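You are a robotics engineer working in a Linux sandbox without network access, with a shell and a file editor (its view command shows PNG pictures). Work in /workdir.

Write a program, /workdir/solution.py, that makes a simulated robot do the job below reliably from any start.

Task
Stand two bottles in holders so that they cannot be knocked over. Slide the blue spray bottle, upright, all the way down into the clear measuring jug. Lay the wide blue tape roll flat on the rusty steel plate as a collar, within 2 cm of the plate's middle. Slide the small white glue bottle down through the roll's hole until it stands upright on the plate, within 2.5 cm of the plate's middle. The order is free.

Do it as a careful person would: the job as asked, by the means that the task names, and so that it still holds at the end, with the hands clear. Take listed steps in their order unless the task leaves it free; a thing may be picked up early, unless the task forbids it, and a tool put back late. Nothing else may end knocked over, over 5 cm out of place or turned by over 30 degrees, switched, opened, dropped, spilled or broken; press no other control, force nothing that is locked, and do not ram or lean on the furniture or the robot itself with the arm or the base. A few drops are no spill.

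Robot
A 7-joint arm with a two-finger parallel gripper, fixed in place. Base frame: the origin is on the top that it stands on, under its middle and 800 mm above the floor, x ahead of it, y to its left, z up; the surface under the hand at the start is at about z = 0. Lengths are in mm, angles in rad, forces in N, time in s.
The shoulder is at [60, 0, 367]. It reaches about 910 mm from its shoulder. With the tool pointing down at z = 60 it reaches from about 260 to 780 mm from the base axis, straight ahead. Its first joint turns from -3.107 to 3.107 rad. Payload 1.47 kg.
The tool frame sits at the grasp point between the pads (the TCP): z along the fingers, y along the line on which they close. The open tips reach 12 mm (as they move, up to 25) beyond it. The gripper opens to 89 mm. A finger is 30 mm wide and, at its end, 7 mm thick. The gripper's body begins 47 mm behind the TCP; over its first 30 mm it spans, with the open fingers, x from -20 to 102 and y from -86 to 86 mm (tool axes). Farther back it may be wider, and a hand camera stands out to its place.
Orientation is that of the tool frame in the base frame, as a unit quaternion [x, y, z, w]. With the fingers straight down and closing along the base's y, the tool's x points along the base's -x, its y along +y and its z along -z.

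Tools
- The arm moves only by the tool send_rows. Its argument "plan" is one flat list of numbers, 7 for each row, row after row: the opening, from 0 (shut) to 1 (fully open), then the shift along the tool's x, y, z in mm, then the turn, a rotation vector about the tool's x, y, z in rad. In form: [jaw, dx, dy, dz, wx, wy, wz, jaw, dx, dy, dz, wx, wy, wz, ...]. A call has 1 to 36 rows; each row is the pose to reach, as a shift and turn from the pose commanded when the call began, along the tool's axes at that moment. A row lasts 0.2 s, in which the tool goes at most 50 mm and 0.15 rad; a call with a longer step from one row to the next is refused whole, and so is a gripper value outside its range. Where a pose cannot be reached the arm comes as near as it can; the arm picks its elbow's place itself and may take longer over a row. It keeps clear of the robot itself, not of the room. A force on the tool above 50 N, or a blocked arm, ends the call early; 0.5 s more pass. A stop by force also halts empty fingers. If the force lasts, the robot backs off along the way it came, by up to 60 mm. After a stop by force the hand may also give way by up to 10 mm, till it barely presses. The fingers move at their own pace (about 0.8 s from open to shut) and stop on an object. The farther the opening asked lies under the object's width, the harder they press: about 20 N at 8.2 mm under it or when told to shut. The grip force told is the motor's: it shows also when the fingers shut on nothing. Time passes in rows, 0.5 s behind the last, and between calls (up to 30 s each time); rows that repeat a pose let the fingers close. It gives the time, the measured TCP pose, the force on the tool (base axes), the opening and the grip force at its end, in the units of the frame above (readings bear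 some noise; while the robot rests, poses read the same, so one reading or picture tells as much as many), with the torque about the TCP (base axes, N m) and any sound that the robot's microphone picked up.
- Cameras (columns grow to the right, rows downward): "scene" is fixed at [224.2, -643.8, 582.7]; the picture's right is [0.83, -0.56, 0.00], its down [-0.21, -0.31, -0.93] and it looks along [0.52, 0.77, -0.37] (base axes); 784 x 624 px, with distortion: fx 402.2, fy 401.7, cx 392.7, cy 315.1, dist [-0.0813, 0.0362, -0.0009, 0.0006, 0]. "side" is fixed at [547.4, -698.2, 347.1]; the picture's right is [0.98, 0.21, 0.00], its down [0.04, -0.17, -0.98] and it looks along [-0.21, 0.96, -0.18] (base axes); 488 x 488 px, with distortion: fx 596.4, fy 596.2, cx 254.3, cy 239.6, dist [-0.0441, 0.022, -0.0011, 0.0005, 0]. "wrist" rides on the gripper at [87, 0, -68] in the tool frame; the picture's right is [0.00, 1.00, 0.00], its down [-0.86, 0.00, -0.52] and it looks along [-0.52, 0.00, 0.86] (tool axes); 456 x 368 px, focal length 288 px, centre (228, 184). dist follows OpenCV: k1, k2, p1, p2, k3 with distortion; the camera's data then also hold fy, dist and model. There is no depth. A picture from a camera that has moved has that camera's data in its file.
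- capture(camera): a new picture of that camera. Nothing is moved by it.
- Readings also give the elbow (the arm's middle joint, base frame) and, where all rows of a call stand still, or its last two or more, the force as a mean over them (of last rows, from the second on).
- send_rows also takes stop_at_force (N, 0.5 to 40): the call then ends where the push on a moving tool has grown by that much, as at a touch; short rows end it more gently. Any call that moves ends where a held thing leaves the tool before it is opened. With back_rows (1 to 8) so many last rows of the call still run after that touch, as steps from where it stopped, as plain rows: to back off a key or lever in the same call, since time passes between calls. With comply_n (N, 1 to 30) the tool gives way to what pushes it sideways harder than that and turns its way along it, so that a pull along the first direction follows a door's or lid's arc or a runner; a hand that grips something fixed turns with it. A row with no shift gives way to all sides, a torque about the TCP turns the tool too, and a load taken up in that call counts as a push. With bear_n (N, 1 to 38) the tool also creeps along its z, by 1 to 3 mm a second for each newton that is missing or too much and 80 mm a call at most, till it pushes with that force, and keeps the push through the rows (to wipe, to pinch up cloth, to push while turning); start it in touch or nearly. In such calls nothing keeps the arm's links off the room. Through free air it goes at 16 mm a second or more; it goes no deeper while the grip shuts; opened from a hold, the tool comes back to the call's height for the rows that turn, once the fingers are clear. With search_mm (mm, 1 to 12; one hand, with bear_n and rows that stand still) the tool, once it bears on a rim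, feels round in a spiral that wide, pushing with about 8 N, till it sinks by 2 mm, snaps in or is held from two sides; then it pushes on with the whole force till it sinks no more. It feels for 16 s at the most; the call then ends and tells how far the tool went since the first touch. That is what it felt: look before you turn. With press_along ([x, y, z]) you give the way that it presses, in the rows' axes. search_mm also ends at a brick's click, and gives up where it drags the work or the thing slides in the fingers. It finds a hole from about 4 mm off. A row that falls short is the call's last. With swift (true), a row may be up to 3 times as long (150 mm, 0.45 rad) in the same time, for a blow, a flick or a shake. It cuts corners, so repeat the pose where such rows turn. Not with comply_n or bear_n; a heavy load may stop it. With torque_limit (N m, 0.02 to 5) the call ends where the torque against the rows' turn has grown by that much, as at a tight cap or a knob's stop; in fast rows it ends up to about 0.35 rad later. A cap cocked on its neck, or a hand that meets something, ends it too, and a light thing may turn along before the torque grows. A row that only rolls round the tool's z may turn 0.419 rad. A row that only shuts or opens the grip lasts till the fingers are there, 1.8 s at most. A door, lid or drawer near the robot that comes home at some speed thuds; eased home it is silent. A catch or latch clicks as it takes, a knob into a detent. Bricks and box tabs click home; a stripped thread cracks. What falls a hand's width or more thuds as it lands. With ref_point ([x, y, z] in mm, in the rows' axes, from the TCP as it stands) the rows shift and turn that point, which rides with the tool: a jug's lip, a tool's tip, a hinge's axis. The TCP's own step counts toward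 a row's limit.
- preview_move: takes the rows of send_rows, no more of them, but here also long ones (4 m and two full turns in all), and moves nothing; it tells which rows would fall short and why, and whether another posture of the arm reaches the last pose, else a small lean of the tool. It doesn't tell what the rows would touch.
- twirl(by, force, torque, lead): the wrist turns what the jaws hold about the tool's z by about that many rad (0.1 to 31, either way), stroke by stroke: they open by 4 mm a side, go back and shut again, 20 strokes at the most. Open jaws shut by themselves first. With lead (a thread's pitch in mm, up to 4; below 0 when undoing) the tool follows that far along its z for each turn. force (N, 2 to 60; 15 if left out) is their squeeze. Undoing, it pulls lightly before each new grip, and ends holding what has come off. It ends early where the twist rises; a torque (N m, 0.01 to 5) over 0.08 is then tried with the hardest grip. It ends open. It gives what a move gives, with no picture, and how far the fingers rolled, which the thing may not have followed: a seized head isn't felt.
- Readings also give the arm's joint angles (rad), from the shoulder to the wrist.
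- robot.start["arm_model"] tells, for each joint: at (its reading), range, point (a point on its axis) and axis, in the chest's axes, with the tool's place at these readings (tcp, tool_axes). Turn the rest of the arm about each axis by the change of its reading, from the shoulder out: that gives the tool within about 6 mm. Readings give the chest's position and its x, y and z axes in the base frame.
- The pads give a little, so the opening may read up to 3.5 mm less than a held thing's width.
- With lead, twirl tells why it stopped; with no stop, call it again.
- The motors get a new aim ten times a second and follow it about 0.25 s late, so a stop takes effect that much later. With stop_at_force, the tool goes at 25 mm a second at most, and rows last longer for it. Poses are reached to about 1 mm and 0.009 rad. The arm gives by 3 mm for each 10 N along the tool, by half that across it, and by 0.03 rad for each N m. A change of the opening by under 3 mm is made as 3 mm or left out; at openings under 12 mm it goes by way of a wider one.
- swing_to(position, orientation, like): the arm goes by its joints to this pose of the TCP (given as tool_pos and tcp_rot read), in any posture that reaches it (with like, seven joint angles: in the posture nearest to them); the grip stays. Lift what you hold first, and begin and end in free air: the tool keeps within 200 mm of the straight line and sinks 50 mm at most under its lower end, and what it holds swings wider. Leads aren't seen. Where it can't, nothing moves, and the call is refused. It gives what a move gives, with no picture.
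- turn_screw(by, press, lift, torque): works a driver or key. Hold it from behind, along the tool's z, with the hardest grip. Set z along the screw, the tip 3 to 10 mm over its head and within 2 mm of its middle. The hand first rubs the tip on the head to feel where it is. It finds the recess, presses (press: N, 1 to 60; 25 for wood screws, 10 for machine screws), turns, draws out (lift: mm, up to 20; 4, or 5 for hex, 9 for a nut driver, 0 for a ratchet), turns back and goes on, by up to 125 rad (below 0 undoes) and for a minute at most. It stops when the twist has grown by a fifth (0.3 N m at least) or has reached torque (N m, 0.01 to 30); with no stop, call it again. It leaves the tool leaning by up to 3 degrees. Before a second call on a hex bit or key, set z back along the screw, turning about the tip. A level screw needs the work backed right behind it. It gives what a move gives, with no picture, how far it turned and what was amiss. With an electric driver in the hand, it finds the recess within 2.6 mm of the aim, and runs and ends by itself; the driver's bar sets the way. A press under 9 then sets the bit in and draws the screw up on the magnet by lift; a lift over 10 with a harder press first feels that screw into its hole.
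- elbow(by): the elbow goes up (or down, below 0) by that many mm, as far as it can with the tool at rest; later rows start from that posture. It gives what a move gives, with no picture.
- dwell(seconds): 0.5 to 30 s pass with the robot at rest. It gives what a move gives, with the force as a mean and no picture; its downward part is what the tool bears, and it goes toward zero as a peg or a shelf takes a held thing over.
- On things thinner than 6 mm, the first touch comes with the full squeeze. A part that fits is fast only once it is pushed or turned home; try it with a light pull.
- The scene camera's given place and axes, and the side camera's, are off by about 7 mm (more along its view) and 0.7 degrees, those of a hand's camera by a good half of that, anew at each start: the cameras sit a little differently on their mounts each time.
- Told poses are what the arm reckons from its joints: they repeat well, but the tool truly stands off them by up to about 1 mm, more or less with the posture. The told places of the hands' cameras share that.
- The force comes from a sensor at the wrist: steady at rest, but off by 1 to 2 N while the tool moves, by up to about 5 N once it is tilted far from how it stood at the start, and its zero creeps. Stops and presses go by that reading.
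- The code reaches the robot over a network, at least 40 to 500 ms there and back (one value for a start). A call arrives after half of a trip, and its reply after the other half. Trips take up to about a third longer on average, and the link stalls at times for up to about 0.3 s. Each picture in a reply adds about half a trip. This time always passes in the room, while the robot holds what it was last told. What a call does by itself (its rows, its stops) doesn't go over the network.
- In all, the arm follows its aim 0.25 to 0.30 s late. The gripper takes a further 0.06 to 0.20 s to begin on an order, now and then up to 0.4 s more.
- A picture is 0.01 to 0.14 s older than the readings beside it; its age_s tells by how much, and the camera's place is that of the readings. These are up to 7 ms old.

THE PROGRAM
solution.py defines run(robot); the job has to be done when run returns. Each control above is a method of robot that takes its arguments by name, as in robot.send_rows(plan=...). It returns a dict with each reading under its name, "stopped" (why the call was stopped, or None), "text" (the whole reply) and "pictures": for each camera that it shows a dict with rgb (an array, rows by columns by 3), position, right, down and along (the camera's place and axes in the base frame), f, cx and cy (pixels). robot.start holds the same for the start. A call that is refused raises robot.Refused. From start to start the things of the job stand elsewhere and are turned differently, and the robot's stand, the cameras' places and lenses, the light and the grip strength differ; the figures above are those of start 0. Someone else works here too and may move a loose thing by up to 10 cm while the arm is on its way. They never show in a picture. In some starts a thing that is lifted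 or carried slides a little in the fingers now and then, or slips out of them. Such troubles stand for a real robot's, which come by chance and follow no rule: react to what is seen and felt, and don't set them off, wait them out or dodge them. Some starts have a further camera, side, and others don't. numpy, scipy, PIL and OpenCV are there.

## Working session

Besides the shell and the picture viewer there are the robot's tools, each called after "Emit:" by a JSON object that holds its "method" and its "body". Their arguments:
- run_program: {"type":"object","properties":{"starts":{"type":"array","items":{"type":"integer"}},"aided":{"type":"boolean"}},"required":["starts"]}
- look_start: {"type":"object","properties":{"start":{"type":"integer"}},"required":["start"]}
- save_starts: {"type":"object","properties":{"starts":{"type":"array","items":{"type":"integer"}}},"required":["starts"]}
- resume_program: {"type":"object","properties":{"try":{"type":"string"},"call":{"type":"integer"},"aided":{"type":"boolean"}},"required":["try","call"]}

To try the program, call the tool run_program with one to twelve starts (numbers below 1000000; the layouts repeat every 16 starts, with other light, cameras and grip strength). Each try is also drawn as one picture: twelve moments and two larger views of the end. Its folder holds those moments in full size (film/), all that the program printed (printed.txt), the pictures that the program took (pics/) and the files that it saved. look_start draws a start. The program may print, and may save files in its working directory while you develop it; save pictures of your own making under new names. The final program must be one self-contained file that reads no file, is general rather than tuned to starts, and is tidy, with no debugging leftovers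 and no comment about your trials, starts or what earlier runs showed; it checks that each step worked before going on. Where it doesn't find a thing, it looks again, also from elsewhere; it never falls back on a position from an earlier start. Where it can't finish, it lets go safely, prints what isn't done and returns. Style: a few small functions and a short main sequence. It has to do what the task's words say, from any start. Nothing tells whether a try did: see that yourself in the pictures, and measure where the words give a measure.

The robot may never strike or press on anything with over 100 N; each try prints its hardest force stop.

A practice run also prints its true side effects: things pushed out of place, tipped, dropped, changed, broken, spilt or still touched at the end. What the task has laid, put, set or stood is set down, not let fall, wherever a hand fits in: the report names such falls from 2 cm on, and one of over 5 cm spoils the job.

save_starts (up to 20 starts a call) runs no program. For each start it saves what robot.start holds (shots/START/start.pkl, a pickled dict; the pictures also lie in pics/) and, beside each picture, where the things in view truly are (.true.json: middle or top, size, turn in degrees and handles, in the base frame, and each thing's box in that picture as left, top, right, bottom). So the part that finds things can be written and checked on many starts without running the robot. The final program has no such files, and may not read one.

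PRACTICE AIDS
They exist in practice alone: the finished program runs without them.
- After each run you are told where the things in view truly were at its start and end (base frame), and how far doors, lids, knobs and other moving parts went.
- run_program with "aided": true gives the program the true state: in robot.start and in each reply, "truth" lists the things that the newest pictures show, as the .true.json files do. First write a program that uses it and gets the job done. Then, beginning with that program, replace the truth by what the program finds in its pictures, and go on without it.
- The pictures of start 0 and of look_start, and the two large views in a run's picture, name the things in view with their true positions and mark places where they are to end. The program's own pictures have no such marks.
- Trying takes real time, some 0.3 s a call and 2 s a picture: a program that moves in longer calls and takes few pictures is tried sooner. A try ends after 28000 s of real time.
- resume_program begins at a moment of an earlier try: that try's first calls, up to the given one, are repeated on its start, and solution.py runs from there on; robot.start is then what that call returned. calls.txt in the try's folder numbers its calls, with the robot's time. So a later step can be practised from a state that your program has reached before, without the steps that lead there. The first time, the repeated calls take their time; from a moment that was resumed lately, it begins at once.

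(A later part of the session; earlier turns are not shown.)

Emit:
{"method": "run_program", "body": {"starts": [100,101,102,103,104,105,106,107,108,109,110,111]}}

```text
start 100: the program ran to its end; ended at 325 s after 176 calls; force stops 0; side effects: none; picture: runs/019_start100/film.png
truly, at the start (base frame, mm): spray bottle middle [218.0, 179.0, 112.0], turned -152.0 degrees; measuring jug middle [675.0, 99.0, 73.0], turned -70.0 degrees; masking tape middle [808.0, 361.0, 13.0], turned -7.0 degrees; steel plate middle [649.0, 573.0, 6.0], turned -46.0 degrees; glue bottle middle [469.0, 564.0, 62.0], turned 140.0 degrees; spray bottle trigger middle [245.0, 194.0, 180.0], turned to -0.0 degrees (shut 0.0, open 20.0)
truly, at the end (base frame, mm): spray bottle middle [679.0, 112.0, 116.0], turned 171.0 degrees; measuring jug middle [675.0, 99.0, 73.0], turned -70.0 degrees; masking tape middle [647.0, 570.0, 25.0], turned 6.0 degrees; steel plate middle [649.0, 573.0, 6.0], turned -46.0 degrees; glue bottle middle [647.0, 571.0, 74.0], turned -150.0 degrees; spray bottle trigger middle [709.0, 107.0, 184.0], turned to -0.0 degrees (shut 0.0, open 20.0); tape measure middle [530.0, -106.0, 33.0], turned -115.0 degrees; rubber stamp middle [453.0, 0.0, 39.0], turned -157.0 degrees; yellow charging connector middle [614.0, -204.0, 17.0], turned -135.0 degrees; lot card middle [385.0, 110.0, 1.0], turned -118.0 degrees; motorcycle battery middle [417.0, -205.0, 61.0], turned -135.0 degrees; bolt middle [385.0, -117.0, 9.0], turned -130.0 degrees; steel parts dish middle [884.0, -134.0, 21.0], turned -135.0 degrees
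truly, parts that move: spray bottle trigger turns from 0 (shut) to 20 (open) degrees: -0 at the start, -0 to -0 on the way, -0 at the end; pail handle turns from 0 (shut) to 237 (open) degrees: -0 at the start, -0 to -0 on the way, -0 at the end
Done.

start 101: the program ran to its end; ended at 322 s after 198 calls; force stops 0; side effects: none; picture: runs/019_start101/film.png
truly, at the start (base frame, mm): spray bottle middle [268.0, 2.0, 112.0], turned 123.0 degrees; measuring jug middle [585.0, -477.0, 73.0], turned 14.0 degrees; masking tape middle [549.0, -293.0, 13.0], turned 41.0 degrees; steel plate middle [744.0, 45.0, 6.0], turned -78.0 degrees; glue bottle middle [564.0, -81.0, 62.0], turned 0.0 degrees; spray bottle trigger middle [284.0, -24.0, 180.0], turned to -0.0 degrees (shut 0.0, open 20.0)
truly, at the end (base frame, mm): spray bottle middle [563.0, -473.0, 116.0], turned -43.0 degrees; measuring jug middle [585.0, -477.0, 73.0], turned 14.0 degrees; masking tape middle [744.0, 43.0, 25.0], turned 100.0 degrees; steel plate middle [744.0, 45.0, 6.0], turned -78.0 degrees; glue bottle middle [745.0, 43.0, 74.0], turned 12.0 degrees; spray bottle trigger middle [541.0, -452.0, 184.0], turned to -0.0 degrees (shut 0.0, open 20.0); pail handle middle [919.0, -129.0, 223.0], turned to -0.0 degrees (shut 0.0, open 237.0); rubber stamp middle [270.0, -320.0, 39.0], turned 158.0 degrees
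truly, parts that move: spray bottle trigger turns from 0 (shut) to 20 (open) degrees: -0 at the start, -0 to -0 on the way, -0 at the end; pail handle turns from 0 (shut) to 237 (open) degrees: -0 at the start, -0 to -0 on the way, -0 at the end
tape: it has been moved
Done.

start 102: the program ran to its end; ended at 422 s after 251 calls; force stops 0; side effects: none; picture: runs/019_start102/film.png
truly, at the start (base frame, mm): spray bottle middle [496.0, 352.0, 112.0], turned 71.0 degrees; measuring jug middle [235.0, 152.0, 73.0], turned -133.0 degrees; masking tape middle [249.0, -57.0, 13.0], turned 106.0 degrees; steel plate middle [539.0, 198.0, 6.0], turned -131.0 degrees; glue bottle middle [233.0, 333.0, 62.0], turned -156.0 degrees; pail handle middle [524.0, 2.0, 223.0], turned to -0.0 degrees (shut 0.0, open 237.0); perforated steel strip middle [500.0, -149.0, 227.0], turned 133.0 degrees; spray bottle trigger middle [486.0, 323.0, 180.0], turned to -0.0 degrees (shut 0.0, open 20.0); red pail middle [585.0, -123.0, 180.0], turned 135.0 degrees; flat file middle [530.0, -225.0, 198.0], turned 133.0 degrees; bit brace middle [585.0, -172.0, 163.0], turned -103.0 degrees
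truly, at the end (base frame, mm): spray bottle middle [239.0, 156.0, 116.0], turned 42.0 degrees; measuring jug middle [235.0, 152.0, 73.0], turned -133.0 degrees; masking tape middle [541.0, 198.0, 25.0], turned 130.0 degrees; steel plate middle [539.0, 198.0, 6.0], turned -131.0 degrees; glue bottle middle [542.0, 198.0, 74.0], turned 164.0 degrees; spray bottle trigger middle [217.0, 136.0, 184.0], turned to -0.0 degrees (shut 0.0, open 20.0); pail handle middle [524.0, 2.0, 223.0], turned to -0.0 degrees (shut 0.0, open 237.0); perforated steel strip middle [500.0, -149.0, 227.0], turned 133.0 degrees
truly, parts that move: pail handle turns from 0 (shut) to 237 (open) degrees: -0 at the start, -0 to -0 on the way, -0 at the end; spray bottle trigger turns from 0 (shut) to 20 (open) degrees: -0 at the start, -0 to -0 on the way, -0 at the end; front green latch turns from 0 (shut) to 180 (open) degrees: -0 at the start, -0 to -0 on the way, -0 at the end
spray: it slipped out of the fingers
tape: it has been moved
Done.

start 103: the program ran to its end; ended at 295 s after 175 calls; force stops 0; side effects: none; picture: runs/019_start103/film.png
truly, at the start (base frame, mm): spray bottle middle [351.0, 308.0, 112.0], turned -155.0 degrees; measuring jug middle [620.0, 41.0, 73.0], turned 133.0 degrees; masking tape middle [672.0, 321.0, 13.0], turned -1.0 degrees; steel plate middle [588.0, 648.0, 6.0], turned 41.0 degrees; glue bottle middle [336.0, 467.0, 62.0], turned 42.0 degrees; spray bottle trigger middle [379.0, 321.0, 180.0], turned to -0.0 degrees (shut 0.0, open 20.0); lot card middle [421.0, 74.0, 1.0], turned -118.0 degrees; ink pad middle [332.0, -78.0, 8.0], turned -135.0 degrees; rubber stamp middle [488.0, -35.0, 39.0], turned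 -157.0 degrees
truly, at the end (base frame, mm): spray bottle middle [638.0, 29.0, 116.0], turned 163.0 degrees; measuring jug middle [620.0, 41.0, 73.0], turned 133.0 degrees; masking tape middle [589.0, 646.0, 25.0], turned 75.0 degrees; steel plate middle [588.0, 648.0, 6.0], turned 41.0 degrees; glue bottle middle [588.0, 648.0, 74.0], turned -107.0 degrees; spray bottle trigger middle [667.0, 20.0, 184.0], turned to -0.0 degrees (shut 0.0, open 20.0); rubber stamp middle [488.0, -35.0, 39.0], turned -157.0 degrees; tape measure middle [566.0, -141.0, 33.0], turned -115.0 degrees; motorcycle battery middle [453.0, -240.0, 61.0], turned -135.0 degrees; bolt middle [421.0, -152.0, 9.0], turned -130.0 degrees; lot card middle [421.0, 74.0, 1.0], turned -118.0 degrees; yellow charging connector middle [649.0, -239.0, 17.0], turned -135.0 degrees; ink pad middle [332.0, -78.0, 8.0], turned -135.0 degrees; bolt middle [336.0, -223.0, 9.0], turned -165.0 degrees
truly, parts that move: spray bottle trigger turns from 0 (shut) to 20 (open) degrees: -0 at the start, -0 to -0 on the way, -0 at the end; pail handle turns from 0 (shut) to 237 (open) degrees: -0 at the start, -0 to -0 on the way, -0 at the end
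Done.

start 104: the program ran to its end; ended at 297 s after 180 calls; force stops 0; side effects: none; picture: runs/019_start104/film.png
truly, at the start (base frame, mm): spray bottle middle [406.0, 484.0, 112.0], turned -64.0 degrees; measuring jug middle [236.0, 241.0, 73.0], turned 60.0 degrees; masking tape middle [466.0, 179.0, 13.0], turned -15.0 degrees; steel plate middle [734.0, 115.0, 6.0], turned 125.0 degrees; glue bottle middle [412.0, 352.0, 62.0], turned 169.0 degrees; perforated steel strip middle [500.0, -149.0, 227.0], turned 133.0 degrees; pail handle middle [524.0, 2.0, 223.0], turned to -0.0 degrees (shut 0.0, open 237.0); flat file middle [530.0, -225.0, 198.0], turned 133.0 degrees; red pail middle [585.0, -123.0, 180.0], turned 135.0 degrees; front green latch middle [281.0, -407.0, 277.0], turned to -0.0 degrees (shut 0.0, open 180.0)
truly, at the end (base frame, mm): spray bottle middle [226.0, 236.0, 116.0], turned -67.0 degrees; measuring jug middle [236.0, 241.0, 73.0], turned 60.0 degrees; masking tape middle [736.0, 118.0, 25.0], turned 85.0 degrees; steel plate middle [734.0, 115.0, 6.0], turned 125.0 degrees; glue bottle middle [737.0, 117.0, 74.0], turned 174.0 degrees; spray bottle trigger middle [213.0, 264.0, 184.0], turned to -0.0 degrees (shut 0.0, open 20.0); pail handle middle [524.0, 2.0, 223.0], turned to -0.0 degrees (shut 0.0, open 237.0); lot card middle [39.0, 392.0, 1.0], turned 152.0 degrees
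truly, parts that move: pail handle turns from 0 (shut) to 237 (open) degrees: -0 at the start, -0 to -0 on the way, -0 at the end; front green latch turns from 0 (shut) to 180 (open) degrees: -0 at the start, -0 to -0 on the way, -0 at the end; spray bottle trigger turns from 0 (shut) to 20 (open) degrees: -0 at the start, -0 to -0 on the way, -0 at the end
Done.

start 105: the program ran to its end; ended at 280 s after 177 calls; force stops 0; side effects: none; picture: runs/019_start105/film.png
truly, at the start (base frame, mm): spray bottle middle [217.0, 179.0, 112.0], turned -73.0 degrees; measuring jug middle [636.0, 119.0, 73.0], turned 73.0 degrees; masking tape middle [706.0, 396.0, 13.0], turned 22.0 degrees; steel plate middle [539.0, 552.0, 6.0], turned 157.0 degrees; glue bottle middle [484.0, 327.0, 62.0], turned -53.0 degrees; rubber stamp middle [453.0, -71.0, 39.0], turned -157.0 degrees; spray bottle trigger middle [208.0, 209.0, 180.0], turned to -0.0 degrees (shut 0.0, open 20.0); lot card middle [385.0, 39.0, 1.0], turned -118.0 degrees; tape measure middle [530.0, -177.0, 33.0], turned -115.0 degrees; ink pad middle [297.0, -113.0, 8.0], turned -135.0 degrees; bolt middle [385.0, -187.0, 9.0], turned -130.0 degrees; motorcycle battery middle [417.0, -276.0, 61.0], turned -135.0 degrees; bolt middle [301.0, -258.0, 9.0], turned -165.0 degrees
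truly, at the end (base frame, mm): spray bottle middle [640.0, 109.0, 116.0], turned -169.0 degrees; measuring jug middle [636.0, 119.0, 73.0], turned 73.0 degrees; masking tape middle [539.0, 549.0, 25.0], turned 1.0 degrees; steel plate middle [539.0, 552.0, 6.0], turned 157.0 degrees; glue bottle middle [538.0, 549.0, 74.0], turned 48.0 degrees; spray bottle trigger middle [670.0, 115.0, 184.0], turned to -0.0 degrees (shut 0.0, open 20.0); lot card middle [385.0, 39.0, 1.0], turned -118.0 degrees; rubber stamp middle [453.0, -71.0, 39.0], turned -157.0 degrees; pail handle middle [776.0, 524.0, 223.0], turned to -0.0 degrees (shut 0.0, open 237.0)
truly, parts that move: spray bottle trigger turns from 0 (shut) to 20 (open) degrees: -0 at the start, -0 to -0 on the way, -0 at the end; pail handle turns from 0 (shut) to 237 (open) degrees: -0 at the start, -0 to -0 on the way, -0 at the end
Done.

start 106: the program ran to its end; ended at 509 s after 249 calls; force stops 0; side effects: none; picture: runs/019_start106/film.png
truly, at the start (base frame, mm): spray bottle middle [271.0, 269.0, 112.0], turned -41.0 degrees; measuring jug middle [637.0, -20.0, 73.0], turned -46.0 degrees; masking tape middle [744.0, 252.0, 13.0], turned 55.0 degrees; steel plate middle [599.0, 474.0, 6.0], turned 29.0 degrees; glue bottle middle [496.0, 325.0, 62.0], turned 79.0 degrees; spray bottle trigger middle [248.0, 289.0, 180.0], turned to -0.0 degrees (shut 0.0, open 20.0); lot card middle [385.0, 39.0, 1.0], turned -118.0 degrees; rubber stamp middle [453.0, -71.0, 39.0], turned -157.0 degrees; ink pad middle [297.0, -113.0, 8.0], turned -135.0 degrees; tape measure middle [530.0, -177.0, 33.0], turned -115.0 degrees; bolt middle [385.0, -187.0, 9.0], turned -130.0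 degrees; motorcycle battery middle [417.0, -276.0, 61.0], turned -135.0 degrees
truly, at the end (base frame, mm): spray bottle middle [634.0, -9.0, 116.0], turned 179.0 degrees; measuring jug middle [637.0, -20.0, 73.0], turned -46.0 degrees; masking tape middle [600.0, 473.0, 25.0], turned 45.0 degrees; steel plate middle [599.0, 474.0, 6.0], turned 29.0 degrees; glue bottle middle [599.0, 474.0, 74.0], turned 177.0 degrees; spray bottle trigger middle [665.0, -10.0, 184.0], turned to -0.0 degrees (shut 0.0, open 20.0); rubber stamp middle [453.0, -71.0, 39.0], turned -157.0 degrees; lot card middle [385.0, 39.0, 1.0], turned -118.0 degrees; tape measure middle [530.0, -177.0, 33.0], turned -115.0 degrees
truly, parts that move: spray bottle trigger turns from 0 (shut) to 20 (open) degrees: -0 at the start, -0 to -0 on the way, -0 at the end; pail handle turns from 0 (shut) to 237 (open) degrees: -0 at the start, -0 to -0 on the way, -0 at the end; front green latch turns from 0 (shut) to 180 (open) degrees: -0 at the start, -0 to -0 on the way, -0 at the end
spray: it slipped out of the fingers
spray: it slipped out of the fingers
glue: it slipped out of the fingers
Done.

start 107: the program ran to its end; ended at 309 s after 202 calls; force stops 0; side effects: none; picture: runs/019_start107/film.png
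truly, at the start (base frame, mm): spray bottle middle [209.0, 299.0, 112.0], turned 93.0 degrees; measuring jug middle [413.0, 114.0, 73.0], turned -5.0 degrees; masking tape middle [671.0, 180.0, 13.0], turned -133.0 degrees; steel plate middle [525.0, 656.0, 6.0], turned 40.0 degrees; glue bottle middle [414.0, 315.0, 62.0], turned 1.0 degrees; spray bottle trigger middle [211.0, 269.0, 180.0], turned to -0.0 degrees (shut 0.0, open 20.0)
truly, at the end (base frame, mm): spray bottle middle [387.0, 113.0, 116.0], turned 19.0 degrees; measuring jug middle [413.0, 114.0, 73.0], turned -5.0 degrees; masking tape middle [526.0, 657.0, 25.0], turned 12.0 degrees; steel plate middle [525.0, 656.0, 6.0], turned 40.0 degrees; glue bottle middle [527.0, 659.0, 74.0], turned 134.0 degrees; spray bottle trigger middle [358.0, 103.0, 184.0], turned to -0.0 degrees (shut 0.0, open 20.0); lot card middle [244.0, -32.0, 1.0], turned -118.0 degrees; rubber stamp middle [311.0, -141.0, 39.0], turned -157.0 degrees; pail handle middle [634.0, 453.0, 223.0], turned to -0.0 degrees (shut 0.0, open 237.0)
truly, parts that move: spray bottle trigger turns from 0 (shut) to 20 (open) degrees: -0 at the start, -0 to -0 on the way, -0 at the end; pail handle turns from 0 (shut) to 237 (open) degrees: -0 at the start, -0 to -0 on the way, -0 at the end
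tape: it has been moved
Done.

start 108: the program ran to its end; ended at 306 s after 164 calls; force stops 0; side effects: none; picture: runs/019_start108/film.png
truly, at the start (base frame, mm): spray bottle middle [439.0, 219.0, 112.0], turned 117.0 degrees; measuring jug middle [678.0, -20.0, 73.0], turned 64.0 degrees; masking tape middle [787.0, 219.0, 13.0], turned -25.0 degrees; steel plate middle [549.0, 472.0, 6.0], turned -49.0 degrees; glue bottle middle [380.0, 508.0, 62.0], turned -162.0 degrees; spray bottle trigger middle [452.0, 192.0, 180.0], turned to -0.0 degrees (shut 0.0, open 20.0); lot card middle [385.0, 39.0, 1.0], turned -118.0 degrees; rubber stamp middle [453.0, -71.0, 39.0], turned -157.0 degrees; pail handle middle [776.0, 524.0, 223.0], turned to -0.0 degrees (shut 0.0, open 237.0)
truly, at the end (base frame, mm): spray bottle middle [681.0, -34.0, 116.0], turned 177.0 degrees; measuring jug middle [678.0, -20.0, 73.0], turned 64.0 degrees; masking tape middle [548.0, 471.0, 25.0], turned 38.0 degrees; steel plate middle [549.0, 472.0, 6.0], turned -49.0 degrees; glue bottle middle [548.0, 472.0, 74.0], turned -146.0 degrees; spray bottle trigger middle [711.0, -35.0, 184.0], turned to -0.0 degrees (shut 0.0, open 20.0); tape measure middle [530.0, -177.0, 33.0], turned -115.0 degrees; yellow charging connector middle [614.0, -274.0, 17.0], turned -135.0 degrees; rubber stamp middle [453.0, -71.0, 39.0], turned -157.0 degrees; steel parts dish middle [884.0, -205.0, 21.0], turned -135.0 degrees; motorcycle battery middle [417.0, -276.0, 61.0], turned -135.0 degrees
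truly, parts that move: spray bottle trigger turns from 0 (shut) to 20 (open) degrees: -0 at the start, -0 to -0 on the way, -0 at the end; pail handle turns from 0 (shut) to 237 (open) degrees: -0 at the start, -0 to -0 on the way, -0 at the end; front green latch turns from 0 (shut) to 180 (open) degrees: -0 at the start, -0 to -0 on the way, -0 at the end
Done.

start 109: the program ran to its end; ended at 255 s after 163 calls; force stops 0; side effects: none; picture: runs/019_start109/film.png
truly, at the start (base frame, mm): spray bottle middle [368.0, 347.0, 112.0], turned 3.0 degrees; measuring jug middle [563.0, 152.0, 73.0], turned 164.0 degrees; masking tape middle [689.0, 320.0, 13.0], turned -7.0 degrees; steel plate middle [520.0, 426.0, 6.0], turned -57.0 degrees; glue bottle middle [260.0, 454.0, 62.0], turned -15.0 degrees; spray bottle trigger middle [337.0, 346.0, 180.0], turned to -0.0 degrees (shut 0.0, open 20.0); lot card middle [350.0, 74.0, 1.0], turned -118.0 degrees; rubber stamp middle [417.0, -35.0, 39.0], turned -157.0 degrees; ink pad middle [261.0, -78.0, 8.0], turned -135.0 degrees; bolt middle [350.0, -152.0, 9.0], turned -130.0 degrees; tape measure middle [495.0, -141.0, 33.0], turned -115.0 degrees; motorcycle battery middle [382.0, -240.0, 61.0], turned -135.0 degrees; bolt middle [265.0, -223.0, 9.0], turned -165.0 degrees
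truly, at the end (base frame, mm): spray bottle middle [570.0, 145.0, 116.0], turned 16.0 degrees; measuring jug middle [563.0, 152.0, 73.0], turned 164.0 degrees; masking tape middle [519.0, 427.0, 25.0], turned -8.0 degrees; steel plate middle [520.0, 426.0, 6.0], turned -57.0 degrees; glue bottle middle [521.0, 427.0, 74.0], turned 11.0 degrees; spray bottle trigger middle [541.0, 137.0, 184.0], turned to -0.0 degrees (shut 0.0, open 20.0); rubber stamp middle [417.0, -35.0, 39.0], turned -157.0 degrees; tape measure middle [495.0, -141.0, 33.0], turned -115.0 degrees; lot card middle [350.0, 74.0, 1.0], turned -118.0 degrees
truly, parts that move: spray bottle trigger turns from 0 (shut) to 20 (open) degrees: -0 at the start, -0 to -0 on the way, -0 at the end; pail handle turns from 0 (shut) to 237 (open) degrees: -0 at the start, -0 to -0 on the way, -0 at the end
Done.

start 110: the program ran to its end; ended at 322 s after 181 calls; force stops 0; side effects: none; picture: runs/019_start110/film.png
truly, at the start (base frame, mm): spray bottle middle [176.0, 227.0, 112.0], turned -28.0 degrees; measuring jug middle [743.0, 71.0, 73.0], turned -68.0 degrees; masking tape middle [747.0, 398.0, 13.0], turned -174.0 degrees; steel plate middle [551.0, 589.0, 6.0], turned 147.0 degrees; glue bottle middle [510.0, 347.0, 62.0], turned -75.0 degrees; spray bottle trigger middle [148.0, 241.0, 180.0], turned to -0.0 degrees (shut 0.0, open 20.0); lot card middle [385.0, 39.0, 1.0], turned -118.0 degrees; rubber stamp middle [453.0, -71.0, 39.0], turned -157.0 degrees
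truly, at the end (base frame, mm): spray bottle middle [730.0, 83.0, 116.0], turned 7.0 degrees; measuring jug middle [743.0, 71.0, 73.0], turned -68.0 degrees; masking tape middle [553.0, 588.0, 25.0], turned -148.0 degrees; steel plate middle [551.0, 589.0, 6.0], turned 147.0 degrees; glue bottle middle [551.0, 589.0, 74.0], turned 7.0 degrees; spray bottle trigger middle [700.0, 79.0, 184.0], turned to -0.0 degrees (shut 0.0, open 20.0); pail handle middle [776.0, 524.0, 223.0], turned to -0.0 degrees (shut 0.0, open 237.0); rubber stamp middle [453.0, -71.0, 39.0], turned -157.0 degrees
truly, parts that move: spray bottle trigger turns from 0 (shut) to 20 (open) degrees: -0 at the start, -0 to -0 on the way, -0 at the end; pail handle turns from 0 (shut) to 237 (open) degrees: -0 at the start, -0 to -0 on the way, -0 at the end; front green latch turns from 0 (shut) to 180 (open) degrees: -0 at the start, -0 to -0 on the way, -0 at the end
Done.

start 111: the program ran to its end; ended at 302 s after 171 calls; force stops 0; side effects: none; picture: runs/019_start111/film.png
truly, at the start (base frame, mm): spray bottle middle [440.0, 352.0, 112.0], turned -57.0 degrees; measuring jug middle [722.0, 144.0, 73.0], turned -162.0 degrees; masking tape middle [608.0, 294.0, 13.0], turned 28.0 degrees; steel plate middle [627.0, 521.0, 6.0], turned 45.0 degrees; glue bottle middle [459.0, 564.0, 62.0], turned 74.0 degrees; spray bottle trigger middle [423.0, 377.0, 180.0], turned to -0.0 degrees (shut 0.0, open 20.0)
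truly, at the end (base frame, mm): spray bottle middle [730.0, 146.0, 116.0], turned 12.0 degrees; measuring jug middle [722.0, 144.0, 73.0], turned -162.0 degrees; masking tape middle [626.0, 519.0, 25.0], turned 122.0 degrees; steel plate middle [627.0, 521.0, 6.0], turned 45.0 degrees; glue bottle middle [628.0, 519.0, 74.0], turned 142.0 degrees; spray bottle trigger middle [700.0, 139.0, 184.0], turned to -0.0 degrees (shut 0.0, open 20.0); pail handle middle [811.0, 559.0, 223.0], turned to -0.0 degrees (shut 0.0, open 237.0); rubber stamp middle [488.0, -35.0, 39.0], turned -157.0 degrees; lot card middle [421.0, 74.0, 1.0], turned -118.0 degrees
truly, parts that move: spray bottle trigger turns from 0 (shut) to 20 (open) degrees: -0 at the start, -0 to -0 on the way, -0 at the end; pail handle turns from 0 (shut) to 237 (open) degrees: -0 at the start, -0 to -0 on the way, -0 at the end
Done.
```

```bash
cd /workdir && cat p1.py p2.py p3.py | cmp - solution.py && echo same && wc solution.py && cat solution.py | head -420
```

```text
same
  827  5061 41907 solution.py
"""Stands the spray bottle in the jug, lays the tape roll on the steel plate and stands the glue bottle in the roll.

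All things are found by fitting their outlines in pictures of the hand camera.
A pose of the tool is (x, y, z, yaw, lean): the jaws close level, and the fingers lean toward yaw.
A stance of a thing is (x, y, z, yaw, pitch, roll) of the middle of its foot.
"""
from collections import namedtuple

import cv2
import numpy as np
from scipy.optimize import least_squares
from scipy.spatial.transform import Rotation as Rot


class Trouble(Exception):
    """A step did not work out."""


def expect_no(trouble):
    if trouble:
        raise Trouble(trouble)


# ---------------------------------------------------------------- geometry

def combinations(*choices):
    return np.stack(np.meshgrid(*choices, indexing="ij"), -1).reshape(-1, len(choices)).astype(float)


def rings(*levels):
    """Points on level circles, each given as (radius, z)."""
    angle = np.linspace(0, 2 * np.pi, 32, endpoint=False)
    return np.vstack([np.c_[r * np.cos(angle), r * np.sin(angle), np.full(32, z)] for r, z in levels])


def wrap(angle):
    return (angle + np.pi) % (2 * np.pi) - np.pi


def bearing(point):
    """Direction of a point as seen from the arm's first joint."""
    return np.arctan2(point[..., 1], point[..., 0] - SHOULDER_X)


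def reach_of(point):
    return np.hypot(point[..., 0] - SHOULDER_X, point[..., 1])


def apart(a, b):
    return np.hypot(a[..., 0] - b[..., 0], a[..., 1] - b[..., 1])


def raised(poses, by):
    return poses + [0, 0, by, 0, 0]


def round_base(reach, angle, z, yaw, lean):
    """Poses from distance and direction about the first joint, with yaw counted from that direction."""
    return np.c_[SHOULDER_X + reach * np.cos(angle), reach * np.sin(angle), z, angle + yaw, lean]


def tool_axes(poses):
    yaw, lean = poses[..., 3], poses[..., 4]
    return Rot.from_euler("ZYX", np.stack([yaw, -lean, np.full_like(yaw, np.pi)], -1)).as_matrix()


def thing_axes(stances):
    return Rot.from_euler("ZYX", stances[..., 3:]).as_matrix()


def placed(points, stances):
    return points @ np.swapaxes(thing_axes(stances), -1, -2) + stances[..., None, :3]


def tilt(stance):
    return np.arccos(thing_axes(stance)[2, 2].clip(-1, 1))


def gaps(points, cones):
    """Distance of each point from the nearest upright cone (x, y, radius at the foot, at the top, height)."""
    x, y, foot, top, height = np.array(cones, np.float32).T
    points = np.float32(points)[..., None]
    out = np.hypot(points[..., 0, :] - x, points[..., 1, :] - y) - foot
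    out -= (top - foot) * np.clip(points[..., 2, :] / height, 0, 1)
    over = points[..., 2, :] - height
    return (np.hypot(np.maximum(out, 0), np.maximum(over, 0)) + np.minimum(np.maximum(out, over), 0)).min(-1)


# ---------------------------------------------------------------- the robot

SHOULDER_X, FULL_OPENING, MOST_ROWS = 60.0, 89.0, 36
CAMERA_PLACE, CAMERA_AXIS = np.array([87.0, 0, -66]), np.array([-0.52, 0, 0.854])
# Balls (x, y, z, radius) that cover the hand without its fingers, in tool axes.
HAND = np.array([(0, y, z, r) for y in (-25, 25) for z, r in ((-78, 34), (-125, 38))]
                + [(0, -70, -68, 18), (0, 70, -68, 18), (0, 0, -175, 44), (0, 0, -235, 46),
                   (-42, 0, -103, 26), (92, 0, -82, 26), (58, 0, -112, 14)], float)
# Cones that cover the robot's column, and its stand.
COLUMN = [(60, 0, 70, 70, 400)]
STAND = [(-95, 172, 32, 32, 1500), (40, 180, 48, 48, 100)] + [(105, y, 45, 45, 100) for y in range(-80, 190, 53)]


class Arm:
    """Kinematics, judged poses and guarded moves."""

    def __init__(self, robot):
        self.robot, self.reply = robot, robot.start
        model = robot.start["arm_model"]
        chest, origin = np.array(robot.start["chest axes"]), np.array(robot.start["chest position"])
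        self.zero, (self.low, self.high) = np.array(model["at"]), np.array(model["range"]).T
        self.points, self.axes = model["point"] @ chest + origin, model["axis"] @ chest
        self.tcp, self.tool = model["tcp"] @ chest + origin, (model["tool_axes"] @ chest).T
        self.opening = FULL_OPENING
        self.load = np.zeros((0, 3))  # points of the held thing, in tool axes

    @property
    def pose(self):
        axes = Rot.from_quat(self.reply["tcp_rot"]).as_matrix()
        return np.array([*self.reply["tool_pos"], np.arctan2(axes[0, 1], -axes[1, 1]),
                         np.arctan2(axes[2, 0], -axes[2, 2])])

    def in_room(self, points):
        return Rot.from_quat(self.reply["tcp_rot"]).apply(points) + self.reply["tool_pos"]

    def in_tool(self, points):
        return Rot.from_quat(self.reply["tcp_rot"]).inv().apply(points - self.reply["tool_pos"])

    def forward(self, joints):
        turn, shift, points, axes = np.tile(np.eye(3), (len(joints), 1, 1)), 0, [], []
        for i in range(7):
            points.append(turn @ self.points[i] + shift)
            axes.append(turn @ self.axes[i])
            turn = turn @ Rot.from_rotvec(np.outer(joints[:, i] - self.zero[i], self.axes[i])).as_matrix()
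            shift = points[-1] - turn @ self.points[i]
        return turn @ self.tcp + shift, turn @ self.tool, np.stack(points, 1), np.stack(axes, 1)

    def inverse(self, poses):
        """Elbow-up joint angles for the poses, and by how much each pose is missed."""
        goal, rest = tool_axes(poses), np.tile([0, 0.2, 0, 1.9, 0, 1.1, 0], (len(poses), 1))
        rest[:, 0] = bearing(poses)
        rest[:, 6] = wrap(rest[:, 0] - poses[:, 3])
        joints, low, high = rest.copy(), self.low + 0.06, self.high - 0.06
        for pull in np.r_[np.full(20, 0.3), np.zeros(14)]:
            tcp, tool, points, axes = self.forward(joints)
            turn = Rot.from_matrix(goal @ tool.transpose(0, 2, 1)).as_rotvec()
            miss = np.hstack([(poses[:, :3] - tcp) / 300, turn])[..., None]
            rates = np.concatenate([np.cross(axes, tcp[:, None] - points) / 300, axes], 2)
            rates[:, 6] *= np.abs(joints[:, 6:]) < high[6] - 1e-6
            jacobian = rates.transpose(0, 2, 1)
            drift = (pull * (rest - joints) * [0, 0, 1, 0, 0.3, 0, 0])[..., None]
            damped = jacobian @ rates + (0.03 * pull + 3e-4) * np.eye(6)
            step = (drift + rates @ np.linalg.solve(damped, miss - jacobian @ drift))[..., 0]
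            joints = np.clip(joints + step / np.maximum(1, np.abs(step).max(1, keepdims=True) / 0.3), low, high)
        return joints, 300 * np.linalg.norm(miss, axis=(1, 2))

    def tightness(self, joints, cones, opening):
        """Grows steeply as forearm, hand or load come near the cones or the bench, or the arm leans back."""
        tcp, tool, points, _ = self.forward(joints)
        fingers = [(0, side * (opening / 2 + 6), z, 17) for side in (-1, 1) for z in (5, -25)]
        balls = np.vstack([HAND, fingers, np.pad(self.load[::4], ((0, 0), (0, 1)))])
        hand = tcp[:, None] + balls[:, :3] @ tool.transpose(0, 2, 1)
        along = np.linspace(0.4, 1, 5)[:, None]
        forearm = points[:, 3:4] * (1 - along) + points[:, 5:6] * along
        least = np.hstack([gaps(hand, cones + STAND + COLUMN) - balls[:, 3], gaps(forearm, cones + STAND) - 62,
                           gaps(forearm, COLUMN) - 32, hand[:, :len(HAND), 2] - HAND[:, 3] + 15, forearm[..., 2] - 62])
        return (np.maximum(0, 45 - least.min(1)) / 25) ** 3 + 10 * np.maximum(0, -0.7 - joints[:, 1]) ** 2

    def cost(self, poses, cones, opening):
        """How awkward each pose is: 100 or more where it is out of reach."""
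        joints, miss = self.inverse(poses)
        near_limit = np.maximum(0, 0.35 - np.minimum(joints - self.low, self.high - joints)).sum(1)
        stretched = np.maximum(0, 1.1 - joints[:, 3])
        straight_wrist = np.maximum(0, 0.5 - joints[:, 5])
        twisted = np.abs(joints) @ [0, 0, 0.5, 0, 0.2, 0, 0.1]
        rolled = np.abs(joints[:, 6] - self.reply["joint angles"][6])
        return (np.where(miss > 0.7, 100 + miss, 0) + self.tightness(joints, cones, opening)
                + 4 * near_limit + 3 * stretched ** 2 + straight_wrist + twisted + 0.1 * rolled)

    def easiest(self, poses, rise, cones, opening):
        """(cost, pose) of the pose that is easiest to come down to from that much higher."""
        cost = self.cost(np.vstack([poses, raised(poses, rise)]), cones, opening).reshape(2, -1).max(0)
        return cost.min(), poses[cost.argmin()]

    def route(self, goal, cones):
        """Poses and joint angles along three legs: up, round the base and down, as high and wide as need be."""
        ends = np.array([self.pose, goal])
        first, last = np.c_[reach_of(ends), bearing(ends), ends[:, 2], wrap(ends[:, 3] - bearing(ends)), ends[:, 4]]
        rises, best = (0, 40, 90, 170, 300), (np.inf,)
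        for bulge in (0, -60, 60, -130, -220):
            detours, ways = combinations(rises, rises), []
            for early, late in detours:
                across = np.linspace(raised(first, early), raised(last, late), 15)
                across[:, 0] += bulge * np.sin(np.linspace(0, np.pi, 15))
                ways.append(np.vstack([raised(first, early / 2), across, raised(last, late / 2), last]))
            poses = round_base(*np.vstack(ways).T)
            joints, miss = self.inverse(poses)
            cost = self.tightness(joints, cones, max(self.opening, self.reply["grip_width"])) + np.minimum(miss, 30) / 3
            cost = cost.reshape(len(ways), -1).sum(1)
            cost += detours.sum(1) / (40 if len(self.load) else 150) + abs(bulge) / 100
            if cost.min() < best[0]:
                best = cost.min(), np.split(poses, len(ways))[cost.argmin()], np.split(joints, len(ways))[cost.argmin()]
            if best[0] < 2:
                break
        return best[1:]

    def line(self, goal, step=22.0, **guards):
        """Goes straight to the pose; tells why it stopped early, if it did."""
        for _ in range(5):
            turn = Rot.from_quat(self.reply["tcp_rot"]).inv() * Rot.from_matrix(tool_axes(goal))
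            way = np.r_[self.in_tool(goal[:3]), turn.as_rotvec()]
            count = int(max(np.linalg.norm(way[:3]) / step, turn.magnitude() / 0.1)) + 1
            plan = [(self.opening / FULL_OPENING, *way * (row + 1) / count) for row in range(min(count, MOST_ROWS))]
            self.reply = self.robot.send_rows(plan=np.ravel(plan).tolist(), **guards)
            self.check_load()
            if self.reply["stopped"] or count <= MOST_ROWS:
                break
        return self.reply["stopped"]

    def swing(self, pose, joints):
        """Goes by the joints, which settles the elbow's place; straight, where that is refused."""
        try:
            self.reply = self.robot.swing_to(position=pose[:3].tolist(), like=joints.tolist(),
                                             orientation=Rot.from_matrix(tool_axes(pose)).as_quat().tolist())
        except self.robot.Refused:
            return self.line(pose)
        self.check_load()
        return self.reply["stopped"]

    def travel(self, goal, cones):
        """Moves through free air, in swings or evenly when something is held; tells why it stopped early, if it did."""
        poses, path = self.route(goal, cones)
        for i, (pose, joints) in enumerate(zip(poses, path)):
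            if i + 1 < len(poses):
                here, ahead = pose[:3] - self.pose[:3], poses[i + 1, :3] - self.pose[:3]
                length, turn = np.linalg.norm(ahead), np.abs(path[i + 1] - self.reply["joint angles"]).max()
                if np.linalg.norm(np.cross(here, ahead)) < 8 * (length + 1) and length < 200 and turn < 0.8:
                    continue
            stopped = self.line(pose) if len(self.load) else self.swing(pose, joints)
            if not stopped and np.abs(joints - self.reply["joint angles"]).max() > 0.4:
                stopped = self.swing(pose, joints)
            if stopped:
                return stopped
        return "the arm fell short" if np.linalg.norm(self.pose[:3] - goal[:3]) > 8 else None

    def set_opening(self, opening):
        self.opening = opening
        self.reply = self.robot.send_rows(plan=[opening / FULL_OPENING, 0, 0, 0, 0, 0, 0] * 3)

    def check_load(self):
        """Raises if the held thing has slipped; what still hangs by its tip is first set straight down."""
        if not len(self.load) or self.reply["grip_width"] > 8 and "left the tool" not in str(self.reply["stopped"]):
            return
        self.load = self.load[:0]
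        for depth in (4, self.pose[2]):
            if self.reply["grip_width"] > 8:
                self.line(raised(self.pose, -depth), 2.0, stop_at_force=3)
        raise Trouble("it slipped out of the fingers")


# ---------------------------------------------------------------- the things

# A thing shows as convex parts. Each has its points, the softness of its outline (mm), and weights for what is seen
# across that outline: a step in brightness, blueness, redness and grain, a thin line in these four, sheer contrast.
HEAD = np.array([(x, y, z) for y in (-12, 12) for x, z in ((-40, 202), (-44, 223), (21, 222), (35, 210), (39, 185))])
NOZZLE = combinations([-57, -45], [-7.5, 7.5], [212, 221])
PARTS = {
    "pail": [(rings((128, 0), (148, 361)), 6, [0, 0, 2, 0, 0, 0, 0, 0, 0])],
    "tape": [(rings((56, 0), (56, 25)), 0, [0, 2.5, 0, 0, 0, 0, 0, 0, 0]),
             (rings((41.5, 25)), 0, [0, -2.5, 0, 0, 0, 0, 0, 0, 0])],
    "spray": [(rings((41, 0), (41, 83), (22, 130)) * [1, 0.65, 1], 0, [-0.1, 4.2, 1.1, 0.1, 0.6, 2.9, 3.7, 0.1, -2.2]),
              (HEAD, 0, [3.6, 2.2, 0.5, 0.1, -0.1, 0.9, 2.7, 0.1, 0]),
              (NOZZLE, 0, [-0.4, 2.1, -1.3, 0.1, -0.3, 1.2, 1.2, -0.1, -1.5])],
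    "glue": [(rings((18, 1), (18, 87), (13.5, 120)), 0, [2.5, 1.8, 0.1, 0, 1.2, 0.2, 4, 0.7, -1.4])],
    "plate": [(combinations([-85, 85], [-55, 55], [0, 12]), 0, [-3.5, 2.9, -8.3, 0, -2.9, 8.2, -2.5, 0, -1.4]),
              (rings((50, 12)) * [1, 0.64, 1], 12, [-0.3, -2.5, 5.8, 0.3, -1.3, -0.7, 0.4, -0.1, -7.5])],
    "jug": [(rings((51, 0), (60, 145)), 0, [-5.8, 6.9, -6.6, -0.9, 1.4, 3.9, 1.5, -0.2, -1.6]),
            (rings((49, 4)), 0, [2, 5.6, 1.1, 0.3, -1, 1, -1.4, 2.1, -6.1]),
            (rings((58.5, 145)), 0, [-0.6, 1.4, -0.1, -0.7, -1.6, 13.1, -12.9, 3, -0.6])],
}
# These are masked where others are sought, which they might hide or be taken for.
STRIKING = ("pail", "tape", "spray", "glue")
# The room that each takes: radius at the foot, at the top, height.
BULK = {"spray": (50, 58, 225), "jug": (85, 95, 145), "tape": (56, 56, 25), "plate": (85, 85, 12),
        "glue": (18, 18, 124), "pail": (130, 185, 460)}
# The ways (z, yaw, pitch, roll) in which each can stand, and lie after a fall.
YAWS = np.radians(np.arange(0, 360, 15))
STANDING = {name: combinations([0], {"spray": YAWS[::2], "plate": YAWS[:12]}.get(name, [0]), [0], [0])
            for name in PARTS}
FALLEN = {"spray": combinations([29], YAWS, [0], [-1.65, 1.65]),
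          "glue": np.vstack([combinations([z], YAWS, [pitch], [0]) for z, pitch in ((18, np.pi / 2), (24, 0.9))]
                            + [[37, 0, 0, 0]])}
TOPPLED = 0.3


def freedom(name, stance):
    """Which figures of a stance are open to fitting, and at what scale."""
    if name == "tape":
        return np.array([1, 1, 1, 0, 0.015, 0.015])
    if name in FALLEN and tilt(stance) > TOPPLED:
        return np.array([1, 1, 0.7, 0.012, 0.012 * (name == "glue"), 0])
    return np.array([1, 1, 0.7 * (name in FALLEN), 0.02 * (len(STANDING[name]) > 1), 0, 0])


def body(name, stance):
    return placed(np.vstack([part[0] for part in PARTS[name]]), stance)


# ---------------------------------------------------------------- seeing

# Scores of a fit that is worth a closer look, and of one that is believed.
LIKELY, SURE = 0.15, {"tape": 0.4, "spray": 0.35, "glue": 0.43, "plate": 0.37, "jug": 0.32}


class View:
    """One picture of the hand camera, less what the fingers hide."""

    def __init__(self, picture, arm, mount):
        self.focal, self.middle = picture["f"], np.float32([picture["cx"], picture["cy"]]) - 0.5
        self.told_place = np.array(picture["position"], float)
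        self.told_axes = Rot.from_matrix(np.array([picture[k] for k in ("right", "down", "along")]).T).as_matrix()
        self.correct(mount)
        self.grey = cv2.cvtColor(picture["rgb"], cv2.COLOR_RGB2GRAY)
        red, green, blue = np.log(picture["rgb"].astype(np.float32) + 12).transpose(2, 0, 1)
        bright = (red + green + blue) / 3
        grain = np.log(0.004 + cv2.GaussianBlur(np.abs(bright - cv2.GaussianBlur(bright, (0, 0), 1.5)), (0, 0), 1.5))
        cues = np.dstack([bright, blue - (red + green) / 2, red - green, grain])
        self.layers = [cv2.GaussianBlur(cues, (0, 0), 0.6 * 2 ** level) for level in range(4)]
        width = arm.reply["grip_width"]
        tip = 26 - 12 * (width / FULL_OPENING) ** 2
        finger = np.array([(x, width / 2 + y, z) for x in (-17, 17)
                           for y, z in ((-3, tip), (9, tip), (-3, -45), (32, -45))])
        self.hide(arm.in_room(finger))
        self.hide(arm.in_room(finger * [1, -1, 1]))

    def correct(self, mount):
        """Allows for how the camera sits on its mount: a shift (mm) and a turn (mrad) in its own axes."""
        self.place = self.told_place + self.told_axes @ mount[:3]
        self.axes = self.told_axes @ Rot.from_rotvec(mount[3:] / 1000).as_matrix()

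    def project(self, points):
        local = np.float32(points - self.place) @ np.float32(self.axes)
        return local[..., :2] * self.focal / np.maximum(local[..., 2:], 1) + self.middle

    def shows(self, point, margin):
        reach = margin * self.focal / np.linalg.norm(point - self.place)
        return (np.abs(self.project(point) - self.middle) < self.middle + reach).all()

    def hide(self, points):
        pixels = self.project(points[(points - self.place) @ self.axes[:, 2] > 20]).astype(np.int32)
        for layer in self.layers if len(pixels) else ():
            cv2.fillConvexPoly(layer, cv2.convexHull(pixels), [np.nan] * 4)

    def outline(self, points, count):
        """Weights that mix the points into evenly spread ones on their outline, and the outward direction at each."""
        pixels = self.project(points)
        corners = cv2.convexHull(pixels, returnPoints=False)[:, 0]
        corners = np.append(corners, corners[0])
        sides = pixels[corners[1:]] - pixels[corners[:-1]]
        lengths = np.hypot(*sides.T) + 1e-6
        ends = np.cumsum(lengths)
        at = (np.arange(count) + 0.5) / count * ends[-1]
        side = np.searchsorted(ends, at)
        left, mix = (ends[side] - at) / lengths[side], np.zeros((count, len(points)), np.float32)
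        mix[np.arange(count), corners[side]], mix[np.arange(count), corners[side + 1]] = left, 1 - left
        return mix, sides[side, ::-1] / lengths[side, None] * np.float32([1, -1])

    def contrasts(self, copies, blur, count):
        """What shows across the outline of a part, for copies of it that lie close together; NaN where unseen."""
        middle = copies.mean(0)
        mix, outward = self.outline(middle, count)
        pixels = self.project(mix @ copies)
        gap = float(min(max(blur * self.focal / np.linalg.norm(middle.mean(0) - self.place), 1.5), 16))
        layer = self.layers[int(np.log2(gap / 1.3))]
        inner, on, outer = (cv2.remap(layer, pixels + k * gap * outward, None, cv2.INTER_LINEAR,
                                      borderValue=[np.nan] * 4) for k in (-1, 0, 1))
        step = inner - outer
        return np.dstack([step, 2 * on - inner - outer, step ** 2 @ np.float32([1, 1, 1, 0])])


def match(views, name, stances, blur, count=48):
    """How well the views show the thing at each stance: near 0 for not at all, 1 at best."""
    total, seen = np.zeros((2, len(stances)))
    for points, softness, weights in PARTS[name]:
        copies, size = np.float32(placed(points, stances)), np.ptp(points, axis=0).max()
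        for view in views:
            if view.shows(copies[0].mean(0), size / 2 + 100):
                evidence = np.tanh(view.contrasts(copies, max(blur, softness), count) @ np.float32(weights))
                total += np.nansum(evidence, 1)
                seen += np.isfinite(evidence).sum(1)
    return total / (seen + (0.1 + 0.12 * len(views)) * count * len(PARTS[name]))


def refine(views, name, stance):
    """(score, stance) of the best fit nearby, closing in from blurred pictures to sharp ones."""
    random, spread = np.random.default_rng(0), freedom(name, stance)
    for blur in (8, 7, 5, 4, 3, 2, 1.5, 1, 0.7):
        trials = stance + random.normal(size=(40 * np.count_nonzero(spread), 6)) * spread * blur
        trials[:, 2] = np.maximum(trials[:, 2], 0)
        stance = trials[np.argsort(-match(views, name, trials, blur))[:8]].mean(0)
    return match(views, name, stance[None], 1)[0], stance


def search(views, name, middles, attitudes, keep):
    """The likeliest (score, stance) pairs in 96 mm squares about the middles, best first."""
    steps, found = np.arange(-42, 43, 12), []
    square = combinations(steps, steps, [0], [0], [0], [0])
    for middle in middles:
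        tries = [square + np.r_[middle, attitude] for attitude in attitudes]
        scores = np.concatenate([match(views, name, stances, 8, 24) for stances in tries])
        found.append((scores.max(), np.vstack(tries)[scores.argmax()]))
    found = [refine(views, name, stance) for _, stance in sorted(found, key=lambda fit: -fit[0])[:keep]]
    return sorted(found, key=lambda fit: -fit[0])


def search_near(views, name, stance, fallen):
    """The best (score, stance) within about 140 mm."""
    middles = stance[:2] + combinations([-96, 0, 96], [-96, 0, 96])
    fits = [refine(views, name, stance)] + search(views, name, middles, STANDING[name], 3)
    if fallen and name in FALLEN:
        fits += search(views, name, stance[:2] + combinations(*[[-144, -48, 48, 144]] * 2), FALLEN[name], 4)
    return max(fits, key=lambda fit: fit[0])
```

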